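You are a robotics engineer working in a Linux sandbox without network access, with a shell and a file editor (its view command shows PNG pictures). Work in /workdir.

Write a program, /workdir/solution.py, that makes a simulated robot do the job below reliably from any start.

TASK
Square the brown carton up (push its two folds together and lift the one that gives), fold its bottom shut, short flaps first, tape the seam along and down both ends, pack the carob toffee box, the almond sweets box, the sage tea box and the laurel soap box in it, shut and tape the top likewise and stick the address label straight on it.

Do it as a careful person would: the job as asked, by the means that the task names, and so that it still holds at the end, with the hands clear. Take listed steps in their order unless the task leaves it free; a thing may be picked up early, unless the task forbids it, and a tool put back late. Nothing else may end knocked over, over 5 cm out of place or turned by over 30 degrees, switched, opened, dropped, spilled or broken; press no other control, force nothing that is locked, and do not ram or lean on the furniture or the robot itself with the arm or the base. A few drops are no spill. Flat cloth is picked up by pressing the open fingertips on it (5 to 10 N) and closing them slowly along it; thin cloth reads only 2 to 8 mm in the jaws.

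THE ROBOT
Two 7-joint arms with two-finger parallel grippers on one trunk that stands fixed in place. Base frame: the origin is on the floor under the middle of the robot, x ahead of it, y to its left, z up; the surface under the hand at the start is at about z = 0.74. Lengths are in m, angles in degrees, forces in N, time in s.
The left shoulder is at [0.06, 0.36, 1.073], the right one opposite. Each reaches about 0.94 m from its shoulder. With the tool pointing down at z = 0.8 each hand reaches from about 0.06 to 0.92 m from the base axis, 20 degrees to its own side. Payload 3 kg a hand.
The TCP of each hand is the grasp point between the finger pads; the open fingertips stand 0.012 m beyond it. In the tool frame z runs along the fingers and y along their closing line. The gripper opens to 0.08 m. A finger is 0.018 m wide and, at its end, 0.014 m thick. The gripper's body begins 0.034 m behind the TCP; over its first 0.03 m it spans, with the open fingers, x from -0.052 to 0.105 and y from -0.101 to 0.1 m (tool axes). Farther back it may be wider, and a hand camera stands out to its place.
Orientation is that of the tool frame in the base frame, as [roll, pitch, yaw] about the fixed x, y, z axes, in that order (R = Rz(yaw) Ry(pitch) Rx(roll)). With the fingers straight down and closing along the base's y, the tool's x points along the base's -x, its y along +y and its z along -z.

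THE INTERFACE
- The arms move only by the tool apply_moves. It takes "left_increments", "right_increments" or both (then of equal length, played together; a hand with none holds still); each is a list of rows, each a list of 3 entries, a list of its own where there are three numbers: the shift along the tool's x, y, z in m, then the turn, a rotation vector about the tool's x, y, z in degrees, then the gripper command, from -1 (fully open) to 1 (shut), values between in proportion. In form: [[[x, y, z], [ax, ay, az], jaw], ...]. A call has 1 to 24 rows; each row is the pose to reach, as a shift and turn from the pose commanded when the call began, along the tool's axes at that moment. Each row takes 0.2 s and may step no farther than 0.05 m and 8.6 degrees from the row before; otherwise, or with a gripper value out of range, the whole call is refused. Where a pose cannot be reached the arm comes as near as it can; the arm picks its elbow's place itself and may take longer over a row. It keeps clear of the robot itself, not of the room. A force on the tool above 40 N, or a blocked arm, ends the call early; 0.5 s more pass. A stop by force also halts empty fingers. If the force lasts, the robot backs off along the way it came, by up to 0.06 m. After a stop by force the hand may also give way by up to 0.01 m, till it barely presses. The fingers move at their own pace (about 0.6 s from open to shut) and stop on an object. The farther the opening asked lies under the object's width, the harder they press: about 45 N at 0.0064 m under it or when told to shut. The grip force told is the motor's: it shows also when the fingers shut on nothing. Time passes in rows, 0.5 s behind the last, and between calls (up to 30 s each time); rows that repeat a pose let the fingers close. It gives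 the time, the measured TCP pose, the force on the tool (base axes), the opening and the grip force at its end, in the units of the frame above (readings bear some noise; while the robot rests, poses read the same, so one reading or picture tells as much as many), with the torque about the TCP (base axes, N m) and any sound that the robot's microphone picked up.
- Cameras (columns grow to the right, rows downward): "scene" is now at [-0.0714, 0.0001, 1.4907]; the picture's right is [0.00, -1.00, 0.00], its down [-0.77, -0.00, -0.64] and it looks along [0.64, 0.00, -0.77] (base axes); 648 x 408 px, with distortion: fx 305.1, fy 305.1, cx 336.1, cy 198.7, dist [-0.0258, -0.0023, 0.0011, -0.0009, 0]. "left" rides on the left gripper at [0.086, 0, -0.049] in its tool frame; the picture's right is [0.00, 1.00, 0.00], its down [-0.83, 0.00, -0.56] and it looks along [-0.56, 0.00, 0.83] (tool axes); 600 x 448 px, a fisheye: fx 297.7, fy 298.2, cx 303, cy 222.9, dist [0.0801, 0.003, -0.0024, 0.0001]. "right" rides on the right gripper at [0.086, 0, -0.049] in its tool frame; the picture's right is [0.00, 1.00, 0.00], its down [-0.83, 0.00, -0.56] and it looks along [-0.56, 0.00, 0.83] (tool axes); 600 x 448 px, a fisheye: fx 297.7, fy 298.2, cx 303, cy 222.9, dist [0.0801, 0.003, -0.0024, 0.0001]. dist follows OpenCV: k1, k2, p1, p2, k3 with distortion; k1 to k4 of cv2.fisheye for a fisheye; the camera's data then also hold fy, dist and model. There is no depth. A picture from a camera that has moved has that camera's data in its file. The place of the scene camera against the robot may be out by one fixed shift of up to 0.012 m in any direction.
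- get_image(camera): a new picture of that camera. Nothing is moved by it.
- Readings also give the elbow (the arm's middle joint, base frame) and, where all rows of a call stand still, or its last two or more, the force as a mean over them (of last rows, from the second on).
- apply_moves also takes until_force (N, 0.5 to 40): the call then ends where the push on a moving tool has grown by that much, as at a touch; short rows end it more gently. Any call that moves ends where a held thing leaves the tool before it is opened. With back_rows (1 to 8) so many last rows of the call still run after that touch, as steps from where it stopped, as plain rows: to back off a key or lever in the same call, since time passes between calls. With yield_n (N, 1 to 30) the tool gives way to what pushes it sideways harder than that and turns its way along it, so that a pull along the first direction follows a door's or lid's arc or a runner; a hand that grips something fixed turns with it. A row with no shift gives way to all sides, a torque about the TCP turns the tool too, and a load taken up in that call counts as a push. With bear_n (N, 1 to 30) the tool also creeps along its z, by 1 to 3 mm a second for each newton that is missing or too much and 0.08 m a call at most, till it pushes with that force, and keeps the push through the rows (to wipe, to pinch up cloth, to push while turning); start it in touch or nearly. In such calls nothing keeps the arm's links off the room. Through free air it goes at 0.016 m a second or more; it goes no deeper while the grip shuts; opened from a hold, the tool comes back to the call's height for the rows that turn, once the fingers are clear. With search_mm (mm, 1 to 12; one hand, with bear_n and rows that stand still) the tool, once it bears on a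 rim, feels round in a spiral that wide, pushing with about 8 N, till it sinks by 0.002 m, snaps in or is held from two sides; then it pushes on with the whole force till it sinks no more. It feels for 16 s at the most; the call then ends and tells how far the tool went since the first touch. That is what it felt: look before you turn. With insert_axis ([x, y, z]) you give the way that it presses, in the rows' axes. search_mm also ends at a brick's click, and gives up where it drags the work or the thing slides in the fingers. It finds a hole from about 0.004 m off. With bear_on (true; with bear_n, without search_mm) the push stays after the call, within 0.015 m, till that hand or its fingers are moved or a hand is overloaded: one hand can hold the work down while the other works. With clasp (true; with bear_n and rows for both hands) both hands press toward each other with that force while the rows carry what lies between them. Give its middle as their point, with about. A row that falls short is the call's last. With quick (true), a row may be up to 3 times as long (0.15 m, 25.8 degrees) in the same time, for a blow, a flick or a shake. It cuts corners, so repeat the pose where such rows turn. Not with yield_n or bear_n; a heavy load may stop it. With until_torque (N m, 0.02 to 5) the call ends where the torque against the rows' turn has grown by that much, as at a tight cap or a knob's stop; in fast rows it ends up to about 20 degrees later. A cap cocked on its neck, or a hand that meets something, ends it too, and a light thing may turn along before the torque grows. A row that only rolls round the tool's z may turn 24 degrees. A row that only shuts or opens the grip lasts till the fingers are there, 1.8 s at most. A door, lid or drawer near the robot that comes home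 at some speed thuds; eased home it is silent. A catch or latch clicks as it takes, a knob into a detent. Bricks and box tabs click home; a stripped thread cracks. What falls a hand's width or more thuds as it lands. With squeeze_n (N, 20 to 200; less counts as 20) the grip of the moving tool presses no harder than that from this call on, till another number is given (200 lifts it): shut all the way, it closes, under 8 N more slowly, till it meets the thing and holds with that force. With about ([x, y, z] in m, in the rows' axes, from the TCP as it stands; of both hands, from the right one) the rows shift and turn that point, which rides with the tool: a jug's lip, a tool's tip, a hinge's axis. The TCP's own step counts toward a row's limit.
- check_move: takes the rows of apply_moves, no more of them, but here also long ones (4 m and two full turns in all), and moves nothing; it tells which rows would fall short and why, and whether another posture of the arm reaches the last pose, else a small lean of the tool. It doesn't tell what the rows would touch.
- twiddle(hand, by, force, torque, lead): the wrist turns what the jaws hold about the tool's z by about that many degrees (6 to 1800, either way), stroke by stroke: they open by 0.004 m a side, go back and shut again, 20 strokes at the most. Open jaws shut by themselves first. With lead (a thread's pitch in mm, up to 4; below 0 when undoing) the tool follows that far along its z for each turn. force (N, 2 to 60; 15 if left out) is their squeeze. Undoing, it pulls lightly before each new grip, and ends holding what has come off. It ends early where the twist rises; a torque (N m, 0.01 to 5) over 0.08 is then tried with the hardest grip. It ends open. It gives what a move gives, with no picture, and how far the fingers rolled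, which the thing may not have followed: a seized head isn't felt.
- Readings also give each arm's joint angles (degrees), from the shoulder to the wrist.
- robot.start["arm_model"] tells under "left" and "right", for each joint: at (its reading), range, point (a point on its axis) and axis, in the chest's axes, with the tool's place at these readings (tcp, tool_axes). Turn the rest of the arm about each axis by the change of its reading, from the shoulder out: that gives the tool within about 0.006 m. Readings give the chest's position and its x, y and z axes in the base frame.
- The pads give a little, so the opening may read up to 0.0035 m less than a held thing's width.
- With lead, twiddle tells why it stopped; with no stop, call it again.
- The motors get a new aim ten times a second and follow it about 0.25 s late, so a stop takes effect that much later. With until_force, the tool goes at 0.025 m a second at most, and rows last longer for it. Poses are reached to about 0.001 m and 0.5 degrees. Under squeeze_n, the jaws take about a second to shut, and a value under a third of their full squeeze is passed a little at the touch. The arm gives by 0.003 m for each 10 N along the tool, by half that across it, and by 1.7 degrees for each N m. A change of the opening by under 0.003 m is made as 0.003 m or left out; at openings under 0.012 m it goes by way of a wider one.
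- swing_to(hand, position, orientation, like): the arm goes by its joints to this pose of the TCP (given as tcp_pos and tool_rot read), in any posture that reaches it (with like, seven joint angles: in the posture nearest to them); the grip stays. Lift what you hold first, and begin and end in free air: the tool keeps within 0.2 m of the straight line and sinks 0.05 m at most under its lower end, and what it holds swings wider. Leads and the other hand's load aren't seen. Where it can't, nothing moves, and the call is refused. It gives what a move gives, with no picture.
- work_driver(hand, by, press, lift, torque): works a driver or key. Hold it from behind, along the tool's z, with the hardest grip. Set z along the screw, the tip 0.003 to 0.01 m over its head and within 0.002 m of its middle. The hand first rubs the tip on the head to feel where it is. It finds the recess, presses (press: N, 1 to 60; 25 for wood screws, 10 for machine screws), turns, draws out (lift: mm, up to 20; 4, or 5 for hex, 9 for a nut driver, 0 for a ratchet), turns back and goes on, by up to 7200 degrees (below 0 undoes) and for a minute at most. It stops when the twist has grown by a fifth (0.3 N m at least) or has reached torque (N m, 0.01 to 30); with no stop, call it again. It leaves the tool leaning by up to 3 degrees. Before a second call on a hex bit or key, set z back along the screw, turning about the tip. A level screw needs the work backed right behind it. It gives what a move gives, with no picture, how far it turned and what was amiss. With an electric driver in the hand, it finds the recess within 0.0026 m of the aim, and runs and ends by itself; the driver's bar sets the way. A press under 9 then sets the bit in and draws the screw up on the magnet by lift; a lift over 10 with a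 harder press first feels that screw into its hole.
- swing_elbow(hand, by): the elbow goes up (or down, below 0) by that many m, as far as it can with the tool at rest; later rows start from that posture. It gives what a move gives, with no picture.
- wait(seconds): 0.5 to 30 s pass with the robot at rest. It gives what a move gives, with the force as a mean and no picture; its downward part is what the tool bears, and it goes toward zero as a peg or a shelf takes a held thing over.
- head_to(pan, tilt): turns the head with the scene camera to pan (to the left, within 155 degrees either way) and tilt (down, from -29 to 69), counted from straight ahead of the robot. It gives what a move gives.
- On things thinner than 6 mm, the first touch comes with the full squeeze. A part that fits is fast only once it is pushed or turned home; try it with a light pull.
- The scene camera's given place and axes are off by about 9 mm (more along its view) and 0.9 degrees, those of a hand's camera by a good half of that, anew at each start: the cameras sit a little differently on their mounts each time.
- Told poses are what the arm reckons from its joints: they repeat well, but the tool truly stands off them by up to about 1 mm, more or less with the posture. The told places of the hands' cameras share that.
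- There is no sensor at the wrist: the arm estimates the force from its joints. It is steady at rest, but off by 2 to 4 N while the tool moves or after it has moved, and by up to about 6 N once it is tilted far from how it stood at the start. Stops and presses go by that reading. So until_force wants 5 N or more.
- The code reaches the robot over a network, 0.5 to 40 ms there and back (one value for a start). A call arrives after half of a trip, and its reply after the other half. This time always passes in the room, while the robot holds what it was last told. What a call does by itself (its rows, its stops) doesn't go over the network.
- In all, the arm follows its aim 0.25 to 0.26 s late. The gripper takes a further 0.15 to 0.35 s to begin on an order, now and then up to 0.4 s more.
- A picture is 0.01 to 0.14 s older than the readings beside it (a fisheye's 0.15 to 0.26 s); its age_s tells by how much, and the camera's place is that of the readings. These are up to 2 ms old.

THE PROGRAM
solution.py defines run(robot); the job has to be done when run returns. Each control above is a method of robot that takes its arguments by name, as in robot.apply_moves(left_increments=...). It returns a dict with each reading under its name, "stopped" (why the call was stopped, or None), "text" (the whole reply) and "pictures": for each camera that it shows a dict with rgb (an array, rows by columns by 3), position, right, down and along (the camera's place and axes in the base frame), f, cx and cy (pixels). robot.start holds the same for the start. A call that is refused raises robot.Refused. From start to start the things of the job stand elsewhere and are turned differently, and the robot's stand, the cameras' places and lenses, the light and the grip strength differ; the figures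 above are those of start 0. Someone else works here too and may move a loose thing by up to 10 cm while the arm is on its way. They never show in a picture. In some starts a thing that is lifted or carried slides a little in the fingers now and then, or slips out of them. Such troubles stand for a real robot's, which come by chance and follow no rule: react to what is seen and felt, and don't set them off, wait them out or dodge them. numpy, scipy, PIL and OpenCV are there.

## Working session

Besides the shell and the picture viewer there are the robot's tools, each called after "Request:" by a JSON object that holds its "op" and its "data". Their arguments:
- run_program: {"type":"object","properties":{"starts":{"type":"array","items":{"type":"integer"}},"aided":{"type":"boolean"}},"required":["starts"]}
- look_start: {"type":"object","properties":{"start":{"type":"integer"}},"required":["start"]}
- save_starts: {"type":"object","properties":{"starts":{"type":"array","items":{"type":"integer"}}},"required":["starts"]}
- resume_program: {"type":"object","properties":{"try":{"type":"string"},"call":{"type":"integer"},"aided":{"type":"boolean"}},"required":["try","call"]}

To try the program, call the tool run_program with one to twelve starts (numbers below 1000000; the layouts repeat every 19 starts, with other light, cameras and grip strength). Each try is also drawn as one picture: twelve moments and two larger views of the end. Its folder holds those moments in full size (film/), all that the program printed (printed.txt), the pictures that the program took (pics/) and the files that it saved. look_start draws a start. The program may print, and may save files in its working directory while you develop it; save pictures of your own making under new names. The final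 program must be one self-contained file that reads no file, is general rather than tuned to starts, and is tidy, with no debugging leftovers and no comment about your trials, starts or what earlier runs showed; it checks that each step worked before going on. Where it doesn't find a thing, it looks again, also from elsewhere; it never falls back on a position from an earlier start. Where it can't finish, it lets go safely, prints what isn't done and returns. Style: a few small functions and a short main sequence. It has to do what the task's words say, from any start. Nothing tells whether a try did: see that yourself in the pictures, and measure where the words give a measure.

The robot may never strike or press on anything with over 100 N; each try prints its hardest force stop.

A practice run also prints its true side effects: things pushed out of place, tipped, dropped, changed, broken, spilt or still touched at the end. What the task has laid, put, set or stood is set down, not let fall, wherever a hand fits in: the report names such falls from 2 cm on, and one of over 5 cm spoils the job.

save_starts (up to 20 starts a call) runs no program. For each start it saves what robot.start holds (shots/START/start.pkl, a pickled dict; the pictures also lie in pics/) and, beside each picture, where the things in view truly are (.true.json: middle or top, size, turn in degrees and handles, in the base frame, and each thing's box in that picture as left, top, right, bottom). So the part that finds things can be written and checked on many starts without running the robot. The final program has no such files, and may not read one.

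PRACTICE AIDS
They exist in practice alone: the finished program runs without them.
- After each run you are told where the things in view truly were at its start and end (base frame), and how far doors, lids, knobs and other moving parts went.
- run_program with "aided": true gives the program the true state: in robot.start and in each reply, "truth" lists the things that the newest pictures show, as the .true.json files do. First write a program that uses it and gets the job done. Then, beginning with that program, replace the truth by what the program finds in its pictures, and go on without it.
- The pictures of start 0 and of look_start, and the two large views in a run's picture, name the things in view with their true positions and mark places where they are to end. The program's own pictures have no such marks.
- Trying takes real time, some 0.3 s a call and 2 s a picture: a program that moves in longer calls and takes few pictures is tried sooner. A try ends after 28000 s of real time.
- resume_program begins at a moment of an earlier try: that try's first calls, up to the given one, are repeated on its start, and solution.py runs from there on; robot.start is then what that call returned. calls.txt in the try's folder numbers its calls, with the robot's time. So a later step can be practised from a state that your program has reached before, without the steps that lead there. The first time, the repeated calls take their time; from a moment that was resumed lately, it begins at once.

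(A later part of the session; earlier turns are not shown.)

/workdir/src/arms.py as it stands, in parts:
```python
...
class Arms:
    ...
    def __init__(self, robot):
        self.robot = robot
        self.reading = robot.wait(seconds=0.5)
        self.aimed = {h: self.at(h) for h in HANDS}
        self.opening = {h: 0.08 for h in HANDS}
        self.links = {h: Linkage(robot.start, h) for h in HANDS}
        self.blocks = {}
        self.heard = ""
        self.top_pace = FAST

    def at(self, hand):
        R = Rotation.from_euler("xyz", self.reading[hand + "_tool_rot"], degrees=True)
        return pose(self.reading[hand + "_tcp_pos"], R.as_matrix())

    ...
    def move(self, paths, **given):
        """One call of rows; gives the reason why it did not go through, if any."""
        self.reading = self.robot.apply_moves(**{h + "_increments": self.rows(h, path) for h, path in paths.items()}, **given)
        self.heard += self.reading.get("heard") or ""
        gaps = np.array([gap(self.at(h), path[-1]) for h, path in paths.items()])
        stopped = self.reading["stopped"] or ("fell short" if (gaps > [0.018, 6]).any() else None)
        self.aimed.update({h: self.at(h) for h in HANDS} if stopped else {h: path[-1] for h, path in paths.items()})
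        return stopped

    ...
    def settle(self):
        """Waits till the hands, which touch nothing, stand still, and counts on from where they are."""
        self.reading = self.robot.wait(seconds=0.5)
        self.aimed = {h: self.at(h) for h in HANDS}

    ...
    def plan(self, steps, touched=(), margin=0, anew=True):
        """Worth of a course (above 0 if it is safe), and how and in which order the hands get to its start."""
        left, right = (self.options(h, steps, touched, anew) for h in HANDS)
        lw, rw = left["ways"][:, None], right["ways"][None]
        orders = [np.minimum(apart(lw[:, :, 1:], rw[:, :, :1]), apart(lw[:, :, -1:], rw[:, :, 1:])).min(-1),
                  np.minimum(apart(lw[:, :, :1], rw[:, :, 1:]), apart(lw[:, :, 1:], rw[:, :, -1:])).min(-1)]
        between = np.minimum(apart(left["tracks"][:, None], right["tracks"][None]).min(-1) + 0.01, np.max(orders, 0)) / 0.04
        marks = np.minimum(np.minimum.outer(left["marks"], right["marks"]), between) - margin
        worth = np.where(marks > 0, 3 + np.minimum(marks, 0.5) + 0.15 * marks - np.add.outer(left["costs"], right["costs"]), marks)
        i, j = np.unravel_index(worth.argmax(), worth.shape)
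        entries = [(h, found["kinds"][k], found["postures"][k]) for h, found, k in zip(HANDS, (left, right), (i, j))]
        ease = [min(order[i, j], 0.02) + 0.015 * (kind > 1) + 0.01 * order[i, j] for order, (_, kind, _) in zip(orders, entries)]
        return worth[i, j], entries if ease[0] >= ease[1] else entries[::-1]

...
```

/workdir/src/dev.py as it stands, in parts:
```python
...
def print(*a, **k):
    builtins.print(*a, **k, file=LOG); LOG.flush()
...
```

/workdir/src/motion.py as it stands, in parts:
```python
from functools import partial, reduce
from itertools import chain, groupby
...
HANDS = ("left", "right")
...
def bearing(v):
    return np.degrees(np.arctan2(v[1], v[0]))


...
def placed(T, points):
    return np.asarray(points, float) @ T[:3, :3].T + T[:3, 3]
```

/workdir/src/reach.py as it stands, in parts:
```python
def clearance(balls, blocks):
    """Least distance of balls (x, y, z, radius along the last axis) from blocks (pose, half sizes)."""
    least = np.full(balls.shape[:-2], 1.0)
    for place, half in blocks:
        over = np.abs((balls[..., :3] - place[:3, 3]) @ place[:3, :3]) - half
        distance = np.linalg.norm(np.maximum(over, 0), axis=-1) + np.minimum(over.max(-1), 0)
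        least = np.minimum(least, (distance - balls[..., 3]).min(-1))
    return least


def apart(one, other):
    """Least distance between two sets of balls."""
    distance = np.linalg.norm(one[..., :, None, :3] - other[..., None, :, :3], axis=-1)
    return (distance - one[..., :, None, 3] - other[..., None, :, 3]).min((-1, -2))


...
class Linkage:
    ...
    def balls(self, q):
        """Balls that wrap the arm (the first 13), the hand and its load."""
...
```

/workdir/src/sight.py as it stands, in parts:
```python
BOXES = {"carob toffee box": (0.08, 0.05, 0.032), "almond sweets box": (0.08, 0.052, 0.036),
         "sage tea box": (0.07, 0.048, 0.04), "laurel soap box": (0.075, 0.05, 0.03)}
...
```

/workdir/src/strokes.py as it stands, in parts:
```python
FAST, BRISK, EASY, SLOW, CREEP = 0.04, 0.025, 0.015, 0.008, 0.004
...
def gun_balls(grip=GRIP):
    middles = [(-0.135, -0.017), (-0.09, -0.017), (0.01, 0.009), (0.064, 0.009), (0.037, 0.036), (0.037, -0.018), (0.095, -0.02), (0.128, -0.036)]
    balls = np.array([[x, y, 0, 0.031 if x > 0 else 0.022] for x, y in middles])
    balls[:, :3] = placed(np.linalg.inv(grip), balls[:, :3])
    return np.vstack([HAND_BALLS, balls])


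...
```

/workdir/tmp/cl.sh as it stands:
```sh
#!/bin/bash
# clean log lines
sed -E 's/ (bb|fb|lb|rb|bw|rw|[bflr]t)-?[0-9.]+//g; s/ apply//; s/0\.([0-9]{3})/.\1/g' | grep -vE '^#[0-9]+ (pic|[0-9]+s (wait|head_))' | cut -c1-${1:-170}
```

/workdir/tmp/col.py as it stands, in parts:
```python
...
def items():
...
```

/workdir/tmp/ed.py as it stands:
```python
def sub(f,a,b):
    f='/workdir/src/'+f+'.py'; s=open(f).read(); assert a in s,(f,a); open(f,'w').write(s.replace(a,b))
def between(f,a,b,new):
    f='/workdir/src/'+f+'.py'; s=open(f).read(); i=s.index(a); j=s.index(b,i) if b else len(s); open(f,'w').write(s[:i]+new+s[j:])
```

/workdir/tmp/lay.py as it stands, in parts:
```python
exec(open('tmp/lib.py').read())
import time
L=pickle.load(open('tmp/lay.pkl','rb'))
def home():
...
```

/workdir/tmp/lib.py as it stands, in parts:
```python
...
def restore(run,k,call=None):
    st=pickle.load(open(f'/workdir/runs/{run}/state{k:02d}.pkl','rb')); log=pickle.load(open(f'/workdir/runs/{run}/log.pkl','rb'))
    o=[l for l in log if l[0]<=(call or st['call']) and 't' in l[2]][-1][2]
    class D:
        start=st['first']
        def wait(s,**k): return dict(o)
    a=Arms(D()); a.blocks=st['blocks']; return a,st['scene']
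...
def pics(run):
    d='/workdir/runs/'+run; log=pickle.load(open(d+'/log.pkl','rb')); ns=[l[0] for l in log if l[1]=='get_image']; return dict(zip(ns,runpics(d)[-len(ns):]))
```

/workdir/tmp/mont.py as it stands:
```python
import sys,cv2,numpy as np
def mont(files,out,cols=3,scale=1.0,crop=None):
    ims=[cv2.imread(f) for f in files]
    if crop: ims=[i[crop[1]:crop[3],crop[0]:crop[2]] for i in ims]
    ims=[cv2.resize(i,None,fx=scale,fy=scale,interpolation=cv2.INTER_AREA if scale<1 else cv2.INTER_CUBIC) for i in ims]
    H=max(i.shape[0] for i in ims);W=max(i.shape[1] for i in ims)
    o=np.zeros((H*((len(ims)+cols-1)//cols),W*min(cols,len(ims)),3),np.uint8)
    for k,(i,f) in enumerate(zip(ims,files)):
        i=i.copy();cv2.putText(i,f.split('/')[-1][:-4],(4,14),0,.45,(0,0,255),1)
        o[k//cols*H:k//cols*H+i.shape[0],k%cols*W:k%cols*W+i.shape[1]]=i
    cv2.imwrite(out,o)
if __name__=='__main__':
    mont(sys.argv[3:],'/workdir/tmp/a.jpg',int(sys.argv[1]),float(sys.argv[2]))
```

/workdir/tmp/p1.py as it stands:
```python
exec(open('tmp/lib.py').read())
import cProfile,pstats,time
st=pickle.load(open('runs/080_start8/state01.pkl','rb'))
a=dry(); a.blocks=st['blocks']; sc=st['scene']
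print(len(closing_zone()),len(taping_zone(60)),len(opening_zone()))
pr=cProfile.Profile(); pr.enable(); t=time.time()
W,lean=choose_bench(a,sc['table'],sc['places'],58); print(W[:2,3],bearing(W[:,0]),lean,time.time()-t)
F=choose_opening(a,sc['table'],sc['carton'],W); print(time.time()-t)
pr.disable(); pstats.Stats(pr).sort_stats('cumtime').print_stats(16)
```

```bash
cd /workdir && cat > tmp/e.py <<'E'
exec(open('tmp/ed.py').read())
sub('reach','''        distance = np.linalg.norm(np.maximum(over, 0), axis=-1) + np.minimum(over.max(-1), 0)
''','''        distance = np.sqrt(np.maximum(over, 0) ** 2 @ np.ones(3)) + np.minimum(reduce(np.maximum, np.moveaxis(over, -1, 0)), 0)
''')
sub('reach','''    distance = np.linalg.norm(one[..., :, None, :3] - other[..., None, :, :3], axis=-1)
    return (distance - one[..., :, None, 3] - other[..., None, :, 3]).min((-1, -2))
''','''    one, other = one.astype(np.float32), np.swapaxes(other, -1, -2).astype(np.float32)
    distance = np.sqrt(sum((one[..., :, k:k + 1] - other[..., k:k + 1, :]) ** 2 for k in range(3)))
    return (distance - one[..., :, 3:] - other[..., 3:, :]).min((-1, -2))
''')
sub('motion','from functools import','import time\nfrom functools import')
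sub('arms','''        self.top_pace = FAST

''','''        self.top_pace = FAST
        self.last_call = time.monotonic()

''')
sub('arms','''        self.aimed = {h: self.at(h) for h in HANDS}

    def options''','''        self.aimed = {h: self.at(h) for h in HANDS}
        self.last_call = time.monotonic()

    def keep_in_touch(self):
        """The robot must not be left without a call during long planning."""
        if time.monotonic() > self.last_call + 20:
            self.settle()

    def options''')
sub('arms','''        left, right = (self.options(h, steps, touched, anew) for h in HANDS)
''','''        self.keep_in_touch()
        left, right = (self.options(h, steps, touched, anew) for h in HANDS)
''')
sub('arms','''        self.heard += self''','''        self.last_call = time.monotonic()
        self.heard += self''')
E
python3 tmp/e.py && OMP_NUM_THREADS=1 python3 tmp/p1.py 2>&1 | cut -c1-120 | head -22; for s in 12; do grep -B8 -A22 -m1 'FAILED' runs/080_start$s/log.txt | tmp/cl.sh 150; done; for s in 1 6 9 11 15 16 17 18 3 14; do awk '/STEP 3/,0' runs/080_start$s/log.txt | grep '^#.*apply' | tmp/cl.sh 150 | grep -m1 -E 'lw[2-9][0-9]\.[0-9]$'; done
```

```text
6613 3150 5370
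[ 0.44 -0.18] -137.40000000000006 58.0 10.860432863235474
14.963188886642456
         6728387 function calls (6701287 primitive calls) in 14.963 seconds

   Ordered by: cumulative time
   List reduced from 326 to 16 due to restriction <16>

   ncalls  tottime  percall  cumtime  percall filename:lineno(function)
        2    0.000    0.000   13.861    6.931 <string>:108(first_workable)
        4    0.000    0.000   11.516    2.879 <string>:117(reachable)
  12316/4    0.009    0.000   11.516    2.879 {built-in method builtins.all}
       20    0.000    0.000   11.516    0.576 <string>:120(<genexpr>)
       16    0.018    0.001   11.515    0.720 <string>:92(plan)
        1    0.002    0.002   10.860   10.860 <string>:133(choose_bench)
        1    0.000    0.000    8.731    8.731 <string>:149(works)
       48    0.000    0.000    8.277    0.172 <string>:95(<genexpr>)
       32    0.003    0.000    8.276    0.259 <string>:80(options)
       32    0.004    0.000    8.189    0.256 <string>:119(options)
      160    0.085    0.001    6.671    0.042 <string>:89(follow)
     2838    0.876    0.000    4.643    0.002 <string>:61(toward)
     9622    3.062    0.000    4.418    0.000 <string>:3(clearance)
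  look lying (.502,-.188,-85) [2] sh0.86 err[2 0] yaw0.5 tilt0  0s
#108 187s L[.492 -.062 .876] F[-0.7 0.3 1.8] w40 R[.523 -.461 .876] F[0.6 0.7 0.4] w40 lw2.0
#109 188s L[.492 -.061 .796] F[0.2 -1.4 -0.7] w40 R[.524 -.462 .796] F[0.7 -0.1 1.4] w40 lw2.0
#110 190s L[.492 -.061 .756] F[-2.1 -0.9 1.4] w40 R[.523 -.461 .755] F[1.4 0.8 0.7] w40 lw2.0
#111 195s L[.494 -.068 .755] F[-1.8 19.0 4.3] w40 R[.521 -.423 .839] F[4.3 -21.1 6.3] w40 lw2.1
#112 197s L[.494 -.060 .754] F[-1.3 4.4 -0.2] w40 R[.521 -.409 .867] F[2.7 -1.2 1.8] w40 lw2.1 stopped in row 8 (right hand): the force on the tool pa
  FAILED a move was stopped (stopped in row 8 (right hand): the force on the tool passed its limit at 43 N (the readings are from after the stop); the
a move was stopped (stopped in row 8 (right hand): the force on the tool passed its limit at 43 N (the readings are from after the stop); the commande
#113 200s L[.494 -.053 .863] F[-1.5 0.9 -0.6] w40 lw2.0
#114 203s R[.521 -.409 .976] F[1.9 2.3 0.8] w40 lw2.0
#116 208s L[.519 .400 1.137] F[-0.9 0.3 -1.0] w40 lw2.0
#117 210s R[.520 -.400 1.137] F[0.5 0.7 0.6] w40
  WITHDRAW ['3.63 l0r0'] [0.97, 0.97, 0.86]
  LET GO done
#118 215s R[.524 -.462 .876] F[0.0 0.5 1.4] w40 lw2.0
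#119 218s L[.491 -.062 .875] F[0.3 0.9 0.0] w40 lw2.0
  ready 0 / 1 3.54 r0l0 1s
  look lying (.501,-.159,-86) [2] sh0.42 err[2 -1] yaw-0.2 tilt0  1s
  NOT POISED []
#124 224s R[.524 -.461 1.137] F[0.9 2.1 2.7] w40 lw2.0
#125 225s swing R[.521 -.432 1.137] F[1.2 1.2 2.9] w40 lw2.0
#126 227s R[.521 -.434 .876] F[0.5 2.2 2.0] w40 lw2.0
  enter right True dq [-1  0  1  0  0  0  0] [  2 -17  -7 128 -10  69  84]
#127 228s L[.492 -.032 .875] F[-1.9 -0.3 0.1] w40 lw2.0
#169 288s L[.471 -.111 .754] F[-1.5 6.3 -0.9] w40 R[.500 -.454 .835] F[0.4 -5.1 1.5] w40 lw35.4
#130 232s L[.513 -.120 .754] F[-1.7 5.0 -1.6] w40 R[.544 -.463 .836] F[0.5 -4.0 1.0] w40 lw34.9
#200 347s L[.410 .089 .754] F[-0.8 8.2 -1.1] w40 R[.442 -.255 .836] F[2.6 -7.2 2.6] w40 lw35.2
#157 292s L[.375 -.004 .754] F[-1.4 7.2 -1.7] w40 R[.448 -.340 .836] F[2.4 -5.6 4.3] w40 lw35.5
#116 213s L[.390 -.135 .753] F[1.3 5.3 -1.0] w40 R[.424 -.478 .837] F[0.7 -6.4 1.7] w40 lw35.6
#130 223s L[.446 -.002 .755] F[0.5 7.6 -0.9] w40 R[.482 -.344 .836] F[1.8 -4.8 0.0] w40 lw35.4
#141 249s L[.380 -.153 .754] F[-0.7 6.2 -3.4] w40 R[.451 -.490 .836] F[1.5 -6.2 2.1] w40 lw35.4
#174 313s L[.454 -.076 .754] F[0.5 3.7 0.9] w40 R[.484 -.419 .836] F[0.6 -6.5 1.5] w40 lw35.0
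#172 310s L[.353 -.047 .755] F[-1.9 3.0 -1.4] w40 R[.429 -.382 .836] F[1.2 -6.2 -0.3] w40 lw35.2
#149 274s L[.403 -.135 .754] F[-0.2 5.7 -2.0] w40 R[.395 -.479 .837] F[-0.4 -5.4 3.0] w40 lw35.4
```

```bash
cd /workdir && cat > tmp/k1.py <<'E'
exec(open('tmp/lib.py').read())
out=[]
for s in map(int,sys.argv[2:]):
    run=f'{sys.argv[1]}_start{s}'; st=pickle.load(open(f'runs/{run}/state12.pkl','rb')); P=pics(run); log=pickle.load(open(f'runs/{run}/log.pkl','rb'))
    C=st['scene']['carton']; T={}
    for n,name,o in log:
        if n<=st['call']+9: T.update({t['name']:t for t in o.get('truth',[])})
    print(s,*['%s%s y%d t%d'%(k[:5],(placed(np.linalg.inv(C),t['centre'])*1000).round().astype(int),(t['yaw']-bearing(C[:,0])+90)%180-90,t['tilt']) for k,t in T.items() if k in BOXES])
    out+=[P[n] for n in P if st['call']<n<st['call']+12 and 'left' in P[n]][:1]
open('tmp/files.txt','w').write(' '.join(out))
E
python3 tmp/k1.py 080 1 6 9 11 12 15 16 18; python3 tmp/mont.py 4 0.55 $(cat tmp/files.txt); grep -B6 -A16 'FAILED' runs/080_start15/log.txt | tmp/cl.sh 140 | grep -v '^a move'
```

```text
1 carob[41  4 23] y0 t0 almon[-42   5  25] y0 t0 sage [41  2 59] y0 t0 laure[-42   0  58] y0 t0
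6 carob[42  3 23] y0 t0 almon[-42   4  25] y0 t0 sage [48  2 59] y0 t0 laure[-42   0  58] y0 t0
9 carob[43  3 23] y0 t0 almon[-40   3  25] y0 t0 sage [44  2 59] y0 t0 laure[-42   1  58] y0 t0
11 carob[39 -3 23] y0 t0 almon[-43   1  25] y0 t0 sage [50 -1 59] y1 t0 laure[-43   0  58] y0 t0
12 carob[39  0 23] y0 t0 almon[-45   0  25] y0 t0 sage [43 -1 59] y0 t0 laure[-44  -2  58] y0 t0
15 carob[43  4 23] y0 t0 almon[-43   1  25] y0 t0 sage [43  1 59] y0 t0 laure[-43   0  58] y0 t0
16 carob[46 -2 23] y0 t0 almon[-40  -1  25] y0 t0 sage [49  1 59] y0 t0 laure[-36  -1  58] y0 t0
18 carob[42  3 23] y0 t0 almon[-41   5  25] y0 t0 sage [42  0 59] y0 t0 laure[-42   1  58] y0 t0
  look top (.458,-.273,-144) [ 91 -43  -5 -43   1] sh0.78 err[2 2] yaw0.7 tilt90 lw89 1s
#471 810s L[.563 -.197 .966] F[0.4 1.4 -0.5] w30 R[.354 -.350 .966] F[0.4 -0.6 0.4] w30 lw88.8
#472 813s L[.506 -.239 .849] F[-0.9 -1.5 4.8] w30 R[.410 -.309 .846] F[-4.4 -2.0 5.8] w30 lw88.8
#473 814s L[.506 -.240 .847] F[-1.7 3.9 3.9] w30 R[.410 -.309 .841] F[-3.5 -1.8 5.3] w30 lw88.8 stopped in row 2 (right hand): the force on 
  FAILED a move was stopped (stopped in row 2 (right hand): the force on the tool passed its limit at 40 N (the readings are from after the 
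#474 817s L[.508 -.238 .954] F[-0.5 0.9 0.0] w30 lw88.8
#475 820s R[.409 -.311 .950] F[0.6 -0.5 -0.7] w30 lw88.8
#477 825s L[.520 .400 1.137] F[-0.7 -1.2 1.6] w30 lw88.8
#478 828s R[.520 -.400 1.137] F[0.3 -0.8 0.9] w30 lw88.8
  WITHDRAW ['3.43 r0l0'] [0.87, 0.84, 0.78]
  LET GO done
#479 832s L[.562 -.196 .966] F[-0.3 0.1 -0.2] w30
#480 834s R[.354 -.350 .966] F[-0.1 -1.8 1.5] w30 lw88.8
  ready 0 / 1 3.25 l0r0 1s
  look top (.459,-.273,-144) [ 91 -43  -6 -43  -1] sh0.79 err[2 2] yaw0.5 tilt90 lw89 1s
```

View /workdir/tmp/a.jpg

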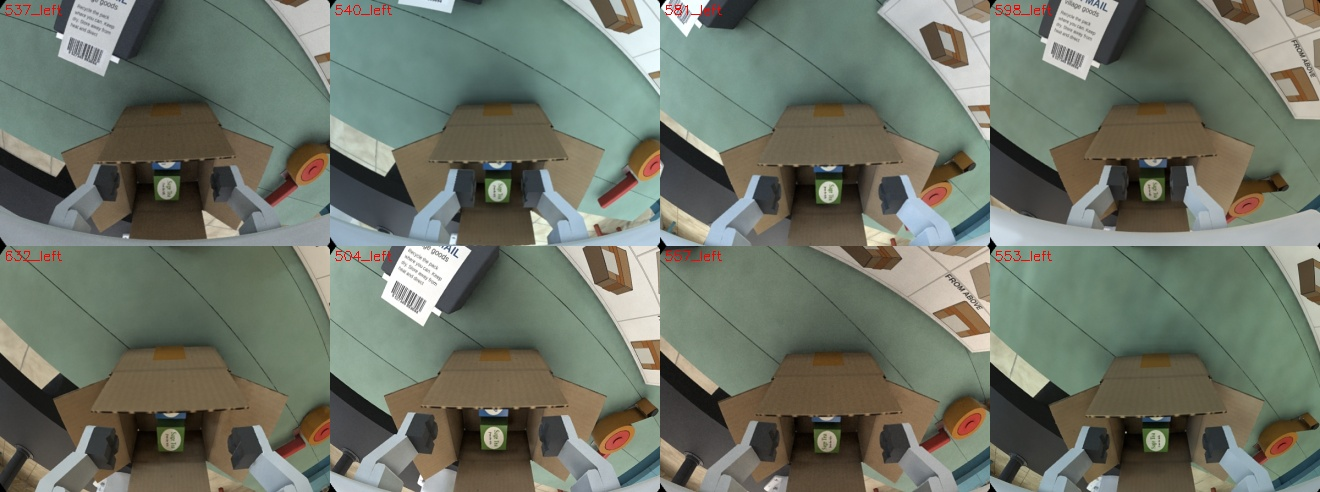

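```bash
cd /workdir && for s in 1 6 9 11 12 15 16 18; do awk '/STEP 12/,/STEP 13/' runs/080_start$s/log.txt | grep -E 'look' | tail -1 | cut -c1-150; awk '/STEP 12/,/STEP 13/' runs/080_start$s/log.txt | grep -E '^#.*apply' | tail -2 | head -1 | tmp/cl.sh 130; done; for s in 11 16; do grep -B12 -A3 -E 'FAILED (there is no|the hands do not|no hand)' runs/080_start$s/log.txt | tmp/cl.sh 250 | grep -v '^#' ; done
```

```text
  look top (0.497,-0.235,-152) [ 90 -35  55 -38  47] sh0.77 err[3 1] yaw-0.8 tilt90 bb90 bt-45 fb90 ft-46 lb90 lt47 lw88 rb90 rt46 1s
#513 849s L[.549 -.209 .842] F[-2.0 0.2 5.5] w32 R[.445 -.263 .840] F[-1.3 0.6 5.9] w30 lw87.5
  look top (0.502,-0.239,-155) [ 93 -42  55 -40  46] sh0.84 err[4 -1] yaw0.3 tilt90 bb90 bt-46 fb90 ft-45 lb90 lt47 lw88 rb90 rt46 1s
#511 869s L[.555 -.215 .842] F[-0.3 -0.2 5.7] w30 R[.448 -.265 .841] F[-2.1 3.4 5.3] w29 lw87.5
  look top (0.458,-0.099,-143) [ 92 -41  55 -41  46] sh0.85 err[3 0] yaw0.0 tilt90 bb90 bt-45 fb90 ft-45 lb90 lt46 lw88 rb90 rt45 1s
#551 914s L[.506 -.064 .842] F[-0.3 -1.7 6.2] w29 R[.411 -.133 .842] F[1.7 -0.5 5.0] w30 lw87.5
  look top (0.463,-0.203,-144) [ 92 -42  50 -35  49] sh0.81 err[2 -5] yaw-0.3 tilt90 bb90 bt-46 fb90 ft-45 lb90 lt46 lw88 rb90 rt45 1s
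#568 959s L[.510 -.166 .842] F[-0.6 0.3 7.5] w30 R[.414 -.236 .841] F[-3.0 0.8 4.0] w29 lw87.5
  look top (0.458,-0.196,-138) [ 93 -46  55 -46  46] sh0.86 err[5 -0] yaw-0.3 tilt90 bb90 bt-45 fb90 ft-45 lb90 lt47 lw88 rb90 rt46 1s
#603 1000s L[.501 -.159 .842] F[-1.1 -1.7 4.2] w30 R[.416 -.240 .841] F[2.2 2.1 4.3] w30 lw87.5
  look top (0.459,-0.273,-144) [ 91 -45  55 -46  47] sh0.79 err[3 2] yaw0.9 tilt90 bb90 bt-46 fb90 ft-46 lb90 lt55 lw89 rb90 rt47 1s
#487 841s L[.507 -.239 .842] F[0.2 -2.8 3.9] w30 R[.410 -.309 .840] F[-8.5 -0.3 16.1] w30 lw88.8
  look top (0.435,-0.158,-138) [ 92 -45  55 -43  47] sh0.94 err[3 1] yaw-0.0 tilt90 bb90 bt-46 fb90 ft-46 lb90 lt47 lw88 rb90 rt46 1s
#528 867s L[.479 -.120 .843] F[-1.0 -1.6 6.2] w29 R[.391 -.197 .840] F[-0.2 2.0 5.6] w29 lw87.5
  look top (0.458,-0.196,-138) [ 93 -44  55 -45  48] sh0.92 err[2 -0] yaw0.1 tilt90 bb90 bt-46 fb90 ft-45 lb90 lt47 lw88 rb90 rt46 1s
#526 878s L[.501 -.158 .843] F[2.8 -2.0 6.4] w29 R[.414 -.237 .840] F[-0.8 1.1 8.6] w30 lw87.5
  ready 1 / 2 3.63 l0r0 0s
  note sage t (.521,.220,180) err[-1 -0] -0.5
  FAILED there is no room for the almond sweets box lay_out:1510 work:1474 clear_boxes:1469 insist:1409 park_box:1458 ['-1.37 l0r0', '-2.15 r2l0', '-2.27 r2l0', '-1.46 l0r1'] [0.0, 0.0, 0.98, 0.97]
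there is no room for the almond sweets box
  note almond (.371,.276,119) err[-1 1] -1.1
  NOT POISED ['-3.24 l0r0']
  enter left True dq [ 2  2  0  0 -1  1  1] [-98  67 135 143 -40  95 -83]
  ready 2 / 8 2.72 l2r0 1s
  note almond (.371,.277,119) err[-1 2] -1.0
  NOT POISED ['-3.54 l0r0']
  FAILED the hands do not get to the almond sweets box pack_box:1691 take_box:1438 free_box:1423 at_thing:1364 approach:1357 ['-3.54 l0r0'] [0.94, 0.97, 0.76, 0.8]
the hands do not get to the almond sweets box
--
  look top (.436,-.159,-138) [ 93 -45   3 -48   0] sh0.90 err[0 -0] yaw0.1 tilt90 lw88 1s
  WITHDRAW ['3.46 r0l0', '-3.68 l2r0', '-1.28 l2r0'] [0.8, 0.8, 0.9]
  FAILED no hand can bring the laurel soap box to its place insist:1409 pack:1699 insist:1409 pack_box:1691 take_box:1444 ['-3.68 l2r0', '-1.28 l2r0', '-0.09 l2r0', '-0.09 l2r0'] [0.76, 0.8, 0.8, 0.9]
no hand can bring the laurel soap box to its place
```

```bash
cd /workdir && awk '/STEP 11/,/STEP 12/' runs/080_start16/log.txt | tmp/cl.sh 190 | grep -vE '^#[0-9]+ [0-9]+s [LR]' | head -70; awk '/STEP 2/,/STEP 3/' runs/080_start11/log.txt | tmp/cl.sh 190 | grep -vE '^#[0-9]+ [0-9]+s [LR]' | sed -n 1,24p
```

```text
STEP 11 pack call 385 t 626.4
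  WITHDRAW ['3.51 r0l0'] [0.94, 0.97, 0.76]
#389 639s swing R[.336 .123 1.137] F[1.4 0.0 0.7] w12
  enter right True dq [-7  0  7  0  0  0  0] [114  -1 -54 110  -1  71  -3]
  ready 1 / 2 3.37 r2l0 1s
  note carob  (.339,.122,64) err[-1 0] 0.4
  ready 0 / 1 3.55 r0l0 0s
  look top (.437,-.157,-137) [ 92 -44  -2 -45   1] sh0.80 err[1 2] yaw-0.6 tilt90 lw88 1s
#411 677s swing L[.378 .274 1.137] F[0.6 -1.1 -0.4] w12 lw87.5
  enter left True dq [ 2  2 -1  0 -1  2  2] [-98  67 135 143 -40  95 -83]
  ready 2 / 8 2.60 l2r0 1s
  note almond (.371,.276,119) err[-1 1] -1.1
  NOT POISED ['-3.46 l0r0']
#416 685s swing L[.379 .274 1.137] F[-1.1 -1.1 0.4] w12 lw87.5
  enter left True dq [ 2  2 -1  0 -1  1  1] [-98  67 135 143 -40  95 -83]
  ready 2 / 8 2.71 l2r0 1s
  note almond (.371,.276,119) err[-1 1] -1.1
  NOT POISED ['-3.41 l0r0']
#421 693s swing L[.379 .275 1.137] F[1.2 0.0 0.3] w12 lw87.5
  enter left True dq [ 2  2  0  0 -1  1  1] [-98  67 135 143 -40  95 -83]
  ready 2 / 8 2.71 l2r0 1s
  note almond (.371,.276,119) err[-1 1] -1.1
  NOT POISED ['-3.24 l0r0']
#426 702s swing L[.379 .274 1.137] F[-0.8 -0.4 0.8] w12 lw87.5
  enter left True dq [ 2  2  0  0 -1  1  1] [-98  67 135 143 -40  95 -83]
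  ready 2 / 8 2.72 l2r0 1s
  note almond (.371,.277,119) err[-1 2] -1.0
  NOT POISED ['-3.54 l0r0']
  FAILED the hands do not get to the almond sweets box pack_box:1691 take_box:1438 free_box:1423 at_thing:1364 approach:1357 ['-3.54 l0r0'] [0.94, 0.97, 0.76, 0.8]
the hands do not get to the almond sweets box
  WITHDRAW ['-3.54 l0r0'] [0.97, 0.76, 0.8]
  LET GO done
#436 721s swing R[.354 .242 1.137] F[1.3 0.7 0.4] w62
  enter right True dq [-1  0  2  0 -1  0  0] [  56   21   10   81   -4   79 -154]
  ready 6 / 8 3.23 r2l0 2s
  note almond (.369,.275,120) err[-3 -0] -0.5
  note almond (.319,.275,120) err[-2 -0] -0.1
  ready 1 / 2 3.52 l0r0 0s
  note almond (.320,.276,120) err[-1 1] -0.5
  ready 0 / 1 3.50 r0l0 0s
  look top (.436,-.156,-138) [ 91 -44   1 -49   2] sh0.80 err[1 4] yaw-0.2 tilt90 lw88 1s
  ready 0 / 1 3.45 l0r0 0s
  note sage t (.532,.132,176) err[-3 1] -0.0
  ready 0 / 1 3.45 r0l0 0s
  look top (.436,-.159,-138) [ 93 -45   3 -48   0] sh0.90 err[0 -0] yaw0.1 tilt90 lw88 1s
  WITHDRAW ['3.46 r0l0', '-3.68 l2r0', '-1.28 l2r0'] [0.8, 0.8, 0.9]
  FAILED no hand can bring the laurel soap box to its place insist:1409 pack:1699 insist:1409 pack_box:1691 take_box:1444 ['-3.68 l2r0', '-1.28 l2r0', '-0.09 l2r0', '-0.09 l2r0'] [0.76, 0.8,
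no hand can bring the laurel soap box to its place
  WITHDRAW ['3.46 r0l0', '-3.68 l2r0', '-1.28 l2r0', '-0.09 l2r0', '-0.09 l2r0'] [0.8, 0.8, 0.9]
  LET GO done
#495 812s swing L[.420 .459 1.137] F[-0.1 -0.7 0.7] w30 lw87.5
  enter left True dq [ 2  0 -1  0 -1  0  1] [-34 -35  15 141   9  73 -24]
  ready 0 / 1 3.31 l2r0 0s
  note laurel (.421,.459,179) err[-0 -1] -0.7
  ready 0 / 1 3.40 l1r0 0s
  look top (.438,-.156,-137) [ 92 -44   1 -44  -5] sh0.86 err[4 0] yaw-0.5 tilt90 lw88 1s
STEP 12 fold_short_flaps call 516 t 843.4
STEP 2 lay_out call 50 t 67.3
  choose_opening (.400,-.115,-78) 9s
  route (.361,-.205,-4) (.387,-.145,-54) (.400,-.115,-78) 4s
  ready 0 / 3 3.62 l0r0 1s
  note sage t (.422,-.002,-170) err[-1 -0] -0.2
  ready 1 / 2 3.63 l0r0 0s
  note sage t (.521,.220,180) err[-1 -0] -0.5
  FAILED there is no room for the almond sweets box lay_out:1510 work:1474 clear_boxes:1469 insist:1409 park_box:1458 ['-1.37 l0r0', '-2.15 r2l0', '-2.27 r2l0', '-1.46 l0r1'] [0.0, 0.0, 0.98
there is no room for the almond sweets box
  WITHDRAW ['-2.00 r2l0', '-2.10 r2l0', '-2.27 r2l0', '-2.08 l0r0', '-1.37 l0r0', '-2.15 r2l0', '-2.27 r2l0', '-1.46 l0r1'] [0.0, 0.98, 0.97]
  LET GO done
  ready 1 / 2 3.41 l0r0 1s
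  note almond (.303,.174,144) err[-1 -0] 0.2
  ready 1 / 2 3.39 l0r0 0s
  note almond (.397,.300,-180) err[-1 -1] 0.1
  ready 0 / 1 3.63 r0l0 0s
  note carob  (.316,.046,163) err[-2 -1] 0.2
  ready 1 / 2 3.62 l0r0 0s
  note carob  (.281,.220,-180) err[-2 -0] 0.2
  WITHDRAW ['-0.07 r2l0', '-0.07 r2l0', '-0.07 r2l0'] [0.0, 0.98, 0.97]
#113 225s swing R[.498 -.263 1.137] F[1.9 -0.6 -0.3] w78 lw2.0
  enter right True dq [-2  2  1  0  2 -1 -2] [ 88 -46 -60 125 -34  84 -98]
  ready 1 / 3 3.30 r2l0 8s
  look lying (.363,-.211,-4) [0] sh0.80 err[-2 1] yaw-0.0 tilt0  1s
```

View /workdir/runs/080_start16/film/07.png

```text
The path /workdir/runs/080_start16/film/07.png does not exist. Please provide a valid path.
```

```bash
cd /workdir && cat tmp/t5.py; python3 tmp/t5.py 080_start12 283 320 | tail -26; python3 tmp/t5.py 080_start18 326 356 | tail -16;  grep -E '^#(31[0-9]) ' runs/080_start12/log.txt | tmp/cl.sh 130
```

```text
exec(open('tmp/lib.py').read())
def roller(run,a,b):
    last={}
    for n,name,o in pickle.load(open(f'runs/{run}/log.pkl','rb')):
        tr={t['name']:t for t in o.get('truth',[])}; last.update(tr)
        if a<=n<=b and 'red tape gun' in tr and 't' in o:
            g=tr['red tape gun']; T=pose(o['right_tcp_pos'],Rotation.from_euler('xyz',o['right_tool_rot'],degrees=True).as_matrix())
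            c,h=np.array(g['centre']),np.array(g['handles'][0]); d=unit(c-h); z=unit(np.cross(d,np.cross(-T[:3,2],d))); R=np.column_stack([d,np.cross(z,d),z])@turn(Z,-10.4); r=c+R@ROLLER
            k=last['brown carton']; C=level(*k['centre'][:2],0,k['yaw']); print(n,'roller',(1000*placed(np.linalg.inv(C),r)).round(),'carton',k['centre'],k['yaw'],k['tilt'],'F',(np.array(o['right_force'])@C[:3,:3]).round(1),'L',o['left_force'],o.get('heard',''))
if __name__=='__main__': roller(sys.argv[1],*map(int,sys.argv[2:]))
295 roller [-115.   77.  877.] carton [0.412, -0.133, 0.862] -138.0 90 F [-4.9 -2.7 -1.5] L [-2.6, -0.1, 13.4] rip
296 roller [-117.   78.  894.] carton [0.412, -0.133, 0.862] -138.0 90 F [-3.3 -2.6 -3.5] L [-2.6, 0.5, 14.0] 
297 roller [-115.   77.  898.] carton [0.412, -0.133, 0.862] -138.0 90 F [-3.6 -2.8 -3.7] L [-2.8, 0.0, 14.0] 
298 roller [-115.   77.  902.] carton [0.412, -0.133, 0.862] -138.0 90 F [-4.3 -2.3 -3.3] L [-2.7, 0.1, 13.9] 
299 roller [-115.   77.  906.] carton [0.412, -0.133, 0.862] -138.0 90 F [-4.3 -2.2 -2. ] L [-2.5, 0.3, 13.8] rip
300 roller [-113.   77.  910.] carton [0.412, -0.132, 0.861] -138.0 90 F [-3.4 -1.9 -3.7] L [-2.1, 1.2, 13.8] 
301 roller [-110.   77.  914.] carton [0.412, -0.132, 0.861] -138.0 90 F [-1.9 -1.4 -3.9] L [-2.0, 1.2, 13.8] 
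302 roller [-82.  79. 928.] carton [0.412, -0.132, 0.861] -138.0 90 F [ 0.3 -0.4 -2.8] L [-2.0, 1.2, 13.8] 
303 roller [-83.  77. 926.] carton [0.412, -0.132, 0.861] -138.0 90 F [ 0.4 -1.5 -2.1] L [-2.1, 1.3, 13.9] 
304 roller [-84.  78. 924.] carton [0.412, -0.132, 0.861] -138.0 90 F [-0.4 -1.9 -2.3] L [-2.0, 1.3, 13.8] 
305 roller [-86.  79. 923.] carton [0.412, -0.132, 0.861] -138.0 90 F [ 0.4 -1.4 -1.8] L [-1.7, 1.0, 13.5] 
306 roller [-86.  79. 922.] carton [0.412, -0.132, 0.861] -138.0 90 F [-0.1 -1.  -2.3] L [-2.0, 1.2, 13.8] 
307 roller [-83.  78. 920.] carton [0.412, -0.132, 0.861] -138.0 90 F [-0.5  0.5 -2.6] L [-2.1, 1.2, 13.9] 
308 roller [-82.  79. 921.] carton [0.412, -0.132, 0.861] -138.0 90 F [-1.4  0.7  3.3] L [-1.8, 1.0, 13.7] rip
309 roller [-82.  79. 920.] carton [0.412, -0.132, 0.861] -138.0 90 F [-1.8  1.   7.6] L [-1.8, 1.2, 13.7] 
310 roller [-62.  75. 920.] carton [0.412, -0.132, 0.861] -138.0 90 F [-2.4 -3.  10. ] L [-3.1, 1.6, 13.9] rip
311 roller [-61.  77. 920.] carton [0.412, -0.132, 0.861] -138.0 90 F [-1.5 -2.3 10. ] L [-1.0, -0.1, -1.3] 
312 roller [ 91.  78. 921.] carton [0.411, -0.133, 0.862] -138.0 90 F [-2.  -2.7 13.7] L [-0.7, 0.2, 1.1] rip, rip, rip
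313 roller [ 91.  78. 921.] carton [0.411, -0.133, 0.862] -138.0 90 F [-0.7 -2.2 15.2] L [-1.3, -0.6, 0.5] 
314 roller [ 92.  78. 921.] carton [0.411, -0.132, 0.862] -138.0 90 F [-1.  -2.1 14.6] L [-2.6, 0.0, 0.3] 
315 roller [ 90.  79. 920.] carton [0.412, -0.133, 0.861] -138.0 90 F [-1.  -0.5 14.1] L [-0.4, 0.6, 11.4] 
316 roller [119.  80. 921.] carton [0.412, -0.133, 0.861] -138.0 90 F [-0.8 -0.2 -1.3] L [-0.4, 0.4, 11.6] 
317 roller [141.  59. 874.] carton [0.412, -0.133, 0.861] -138.0 90 F [-1.  -1.5 -1.9] L [-0.7, 0.7, 12.0] 
318 roller [138.  59. 874.] carton [0.412, -0.133, 0.861] -138.0 90 F [-0.8 -1.9 -3.4] L [0.0, 0.0, 11.0] 
319 roller [138.  59. 872.] carton [0.412, -0.133, 0.861] -138.0 90 F [-1.3 -2.1 -3.8] L [-0.5, 0.2, 11.8] 
320 roller [136.  58. 873.] carton [0.412, -0.133, 0.861] -138.0 90 F [-0.4 -0.7 -3.2] L [-0.1, 0.4, 11.6] 
341 roller [-82.  81. 924.] carton [0.419, -0.126, 0.861] -138.0 90 F [ 0.5 -0.6 -3.7] L [0.1, -1.9, 16.5] 
342 roller [-84.  80. 921.] carton [0.419, -0.126, 0.861] -138.0 90 F [ 0.8 -0.5 -4. ] L [0.0, -1.7, 16.3] 
343 roller [-82.  80. 920.] carton [0.419, -0.126, 0.861] -138.0 90 F [ 0.5 -0.  -3.4] L [0.0, -1.7, 16.6] 
344 roller [-82.  80. 920.] carton [0.419, -0.126, 0.861] -138.0 90 F [0.1 0.2 2. ] L [0.3, -1.9, 16.2] rip
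345 roller [-82.  80. 920.] carton [0.419, -0.126, 0.861] -138.0 90 F [-0.4  0.5  5.4] L [0.3, -1.9, 16.3] 
346 roller [-62.  79. 920.] carton [0.419, -0.126, 0.861] -138.0 90 F [-3.6 -0.4  9.3] L [0.5, -1.5, 16.0] rip
347 roller [-61.  79. 920.] carton [0.418, -0.125, 0.861] -138.0 90 F [-3.  -0.2  9.4] L [-0.4, -0.4, 2.8] 
348 roller [ 90.  78. 920.] carton [0.418, -0.125, 0.862] -138.0 90 F [-2.5  0.  11.8] L [0.6, -0.4, 1.5] rip, rip, rip
349 roller [ 90.  78. 920.] carton [0.418, -0.125, 0.862] -138.0 90 F [-3.4 -0.6 11.7] L [-1.4, 0.2, 1.3] 
350 roller [ 90.  78. 920.] carton [0.418, -0.126, 0.862] -138.0 90 F [-2.8 -1.1 10.9] L [-0.3, -1.2, 3.5] 
351 roller [ 91.  76. 920.] carton [0.419, -0.126, 0.861] -138.0 90 F [-3.  -0.5 10.2] L [-0.9, 2.9, 15.0] 
352 roller [120.  80. 921.] carton [0.419, -0.126, 0.861] -138.0 90 F [ 0.7  1.  -4.1] L [0.4, 1.6, 14.2] 
353 roller [130.  77. 895.] carton [0.419, -0.126, 0.861] -138.0 90 F [-1.5 -0.2 -3.4] L [1.0, 1.5, 14.2] 
354 roller [128.  78. 895.] carton [0.419, -0.126, 0.861] -138.0 90 F [-1.8 -0.7 -3.6] L [1.2, 1.5, 13.8] 
355 roller [126.  79. 896.] carton [0.419, -0.126, 0.861] -138.0 90 F [-1.7 -1.4 -3.9] L [1.3, 1.9, 14.2] 
356 roller [125.  79. 895.] carton [0.419, -0.126, 0.861] -138.0 90 F [-0.9 -0.4 -4.3] L [1.1, 1.7, 14.2] 
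#310 518s R[.534 -.126 1.090] F[-0.2 3.8 10.0] w22 heard: rip
#311 522s L[.273 -.096 .971] F[-1.0 -0.1 -1.3] w71 lw87.6
#312 526s R[.399 -.253 1.093] F[-0.3 3.3 13.7] w22 heard: rip, rip, rip
#313 531s L[.470 -.119 .972] F[-1.3 -0.6 0.5] w71 lw87.6
#314 532s L[.505 -.156 .932] F[-2.6 0.0 0.3] w71 lw87.6
#315 534s L[.505 -.156 .923] F[-0.4 0.6 11.4] w71 lw87.6
#316 539s R[.300 -.344 1.059] F[0.5 0.7 -1.3] w22 lw87.6
#317 544s R[.253 -.389 .961] F[-0.3 1.8 -1.9] w24 lw87.6
#318 544s R[.255 -.387 .961] F[-0.7 1.9 -3.4] w24 lw87.6
#319 545s R[.256 -.386 .961] F[-0.4 2.4 -3.8] w24 lw87.6
```

```bash
cd /workdir && cat > tmp/g5.py <<'E'
exec(open('tmp/lib.py').read())
for run in sys.argv[1:]:
    a,sc=restore(run,7); L=a.links['right']; L.load=gun_balls(); best=[]
    for n,name,o in pickle.load(open(f'runs/{run}/log.pkl','rb')):
        if 't' in o and .012<o['right_gripper_width']<.03 and o['right_gripper_force']>10:
            q=np.array(o['right_joint angles']); b=L.balls(q); tail=b[24:26]
            D=np.linalg.norm(b[:13,None,:3]-tail[None,:,:3],axis=-1)-b[:13,None,3]-tail[None,:,3]
            best.append((min(D[:5].min(),float(clearance(tail,[L.column]))),n,D[:5].min(1).round(3),float(clearance(tail,[L.column])),q.round(),(tail[0,:3]-L.points[1]).round(3),round(o['right_gripper_width']*1000,1)))
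    for x in [min(b for b in best if b[1]<450)]+([min(b for b in best if b[1]>=450)] if best[-1][1]>450 else []): print(run,x[1],x[2],'col %.3f'%x[3],*x[4:])
E
python3 tmp/g5.py 080_start{12,18,17,1,6,9,11,15,16}; ls runs/080_start12/film; grep -E '^#(316|317|341) ' runs/080_start12/log.txt | cut -c1-60; awk '/STEP 7/,/STEP 8/' runs/080_start12/log.txt | grep -E 'ready|enter|POISED'
```

```text
080_start12 422 [0.056 0.114 0.11  0.193 0.287] col 0.020 [-10.   9. -22. 148.  23. 112. -72.] [ 0.105 -0.093 -0.088] 22.0
080_start12 687 [0.012 0.151 0.091 0.161 0.249] col 0.078 [ 69. -40. -99. 148.  12.  98.  -5.] [ 0.167 -0.044 -0.014] 22.0
080_start18 353 [0.065 0.113 0.11  0.192 0.286] col 0.025 [-12.  10. -20. 147.  25. 112. -72.] [ 0.113 -0.088 -0.089] 22.1
080_start18 612 [0.104 0.141 0.157 0.241 0.334] col 0.003 [-10.  22. -21. 148.  29. 102. -80.] [ 0.095 -0.074 -0.164] 22.1
080_start17 310 [0.043 0.175 0.068 0.102 0.177] col 0.111 [  68.    0. -104.  138.   22.  126.  -34.] [ 0.158 -0.109  0.059] 21.8
080_start1 347 [0.012 0.106 0.095 0.185 0.283] col 0.062 [ 42. -42. -83. 159.  23.  90.  -8.] [ 0.142 -0.008  0.005] 22.1
080_start1 597 [0.049 0.092 0.089 0.174 0.269] col 0.037 [ 12.   9. -46. 154.  39. 106. -49.] [ 0.129 -0.023 -0.069] 22.1
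080_start6 311 [0.005 0.1   0.078 0.164 0.261] col 0.058 [ 40. -30. -78. 158.  27.  97. -17.] [ 0.134 -0.016  0.007] 22.1
080_start6 591 [0.091 0.052 0.092 0.177 0.273] col 0.040 [-27.   7.  -6. 154.  38. 102. -45.] [ 0.132 -0.016 -0.067] 22.1
080_start9 381 [0.097 0.036 0.069 0.147 0.241] col 0.056 [ -5.  -9. -10. 158.  45. 108. -34.] [0.133 0.058 0.006] 22.0
080_start9 627 [0.068 0.093 0.098 0.181 0.275] col 0.036 [ 38.   8. -50. 157.  48. 104. -47.] [ 0.128  0.062 -0.069] 22.0
080_start11 332 [0.066 0.047 0.051 0.131 0.226] col 0.053 [-17.  -5. -12. 154.  34. 113. -38.] [ 0.13  -0.02   0.006] 22.0
080_start11 667 [0.085 0.068 0.091 0.174 0.268] col 0.041 [-22.   9.  -7. 151.  32. 104. -46.] [ 0.133 -0.031 -0.069] 22.0
080_start15 299 [0.023 0.162 0.076 0.129 0.212] col 0.076 [ 59. -36. -98. 143.  11. 110. -15.] [ 0.143 -0.115  0.006] 22.0
080_start15 561 [0.016 0.153 0.083 0.146 0.232] col 0.071 [  74.  -19. -110.  145.   21.  106.  -21.] [ 0.159 -0.074 -0.014] 22.0
080_start16 305 [0.044 0.069 0.051 0.131 0.226] col 0.053 [  4.  -5. -29. 153.  32. 113. -38.] [ 0.13  -0.017  0.005] 22.0
080_start16 608 [0.069 0.061 0.088 0.175 0.272] col 0.030 [ -8.   7. -14. 154.  34. 104. -47.] [ 0.122 -0.008 -0.07 ] 22.0
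00_0s.png
01_65s.png
02_174s.png
03_299s.png
04_422s.png
05_539s.png
06_716s.png
07_823s.png
08_994s.png
09_1035s.png
10_1160s.png
11_1247s.png
#316 539s apply R[0.300 -0.344 1.059] F[0.5 0.7 -1.3] w22 bb
#317 544s apply R[0.253 -0.389 0.961] F[-0.3 1.8 -1.9] w24 b
#341 572s apply L[0.524 -0.138 1.041] F[-1.5 -1.6 -0.1] w71 
  ready 0 / 1 3.45 l0r1 0s
  enter right False dq  [  1  27   8  83  66 117  64]
  enter right True dq [ 0 -2  2  0 -2 -1  1] [ 140  -48 -108   86   34   96   78]
  ready 0 / 1 2.59 r2l0 6s
  enter right True dq [ 16   0 -17   0   1   1   0] [-18   2  -6  97   2  74 -14]
  ready 0 / 1 3.38 r2l0 0s
  ready 0 / 1 3.63 l0r0 0s
  ready 0 / 1 3.52 l0r1 2s
```

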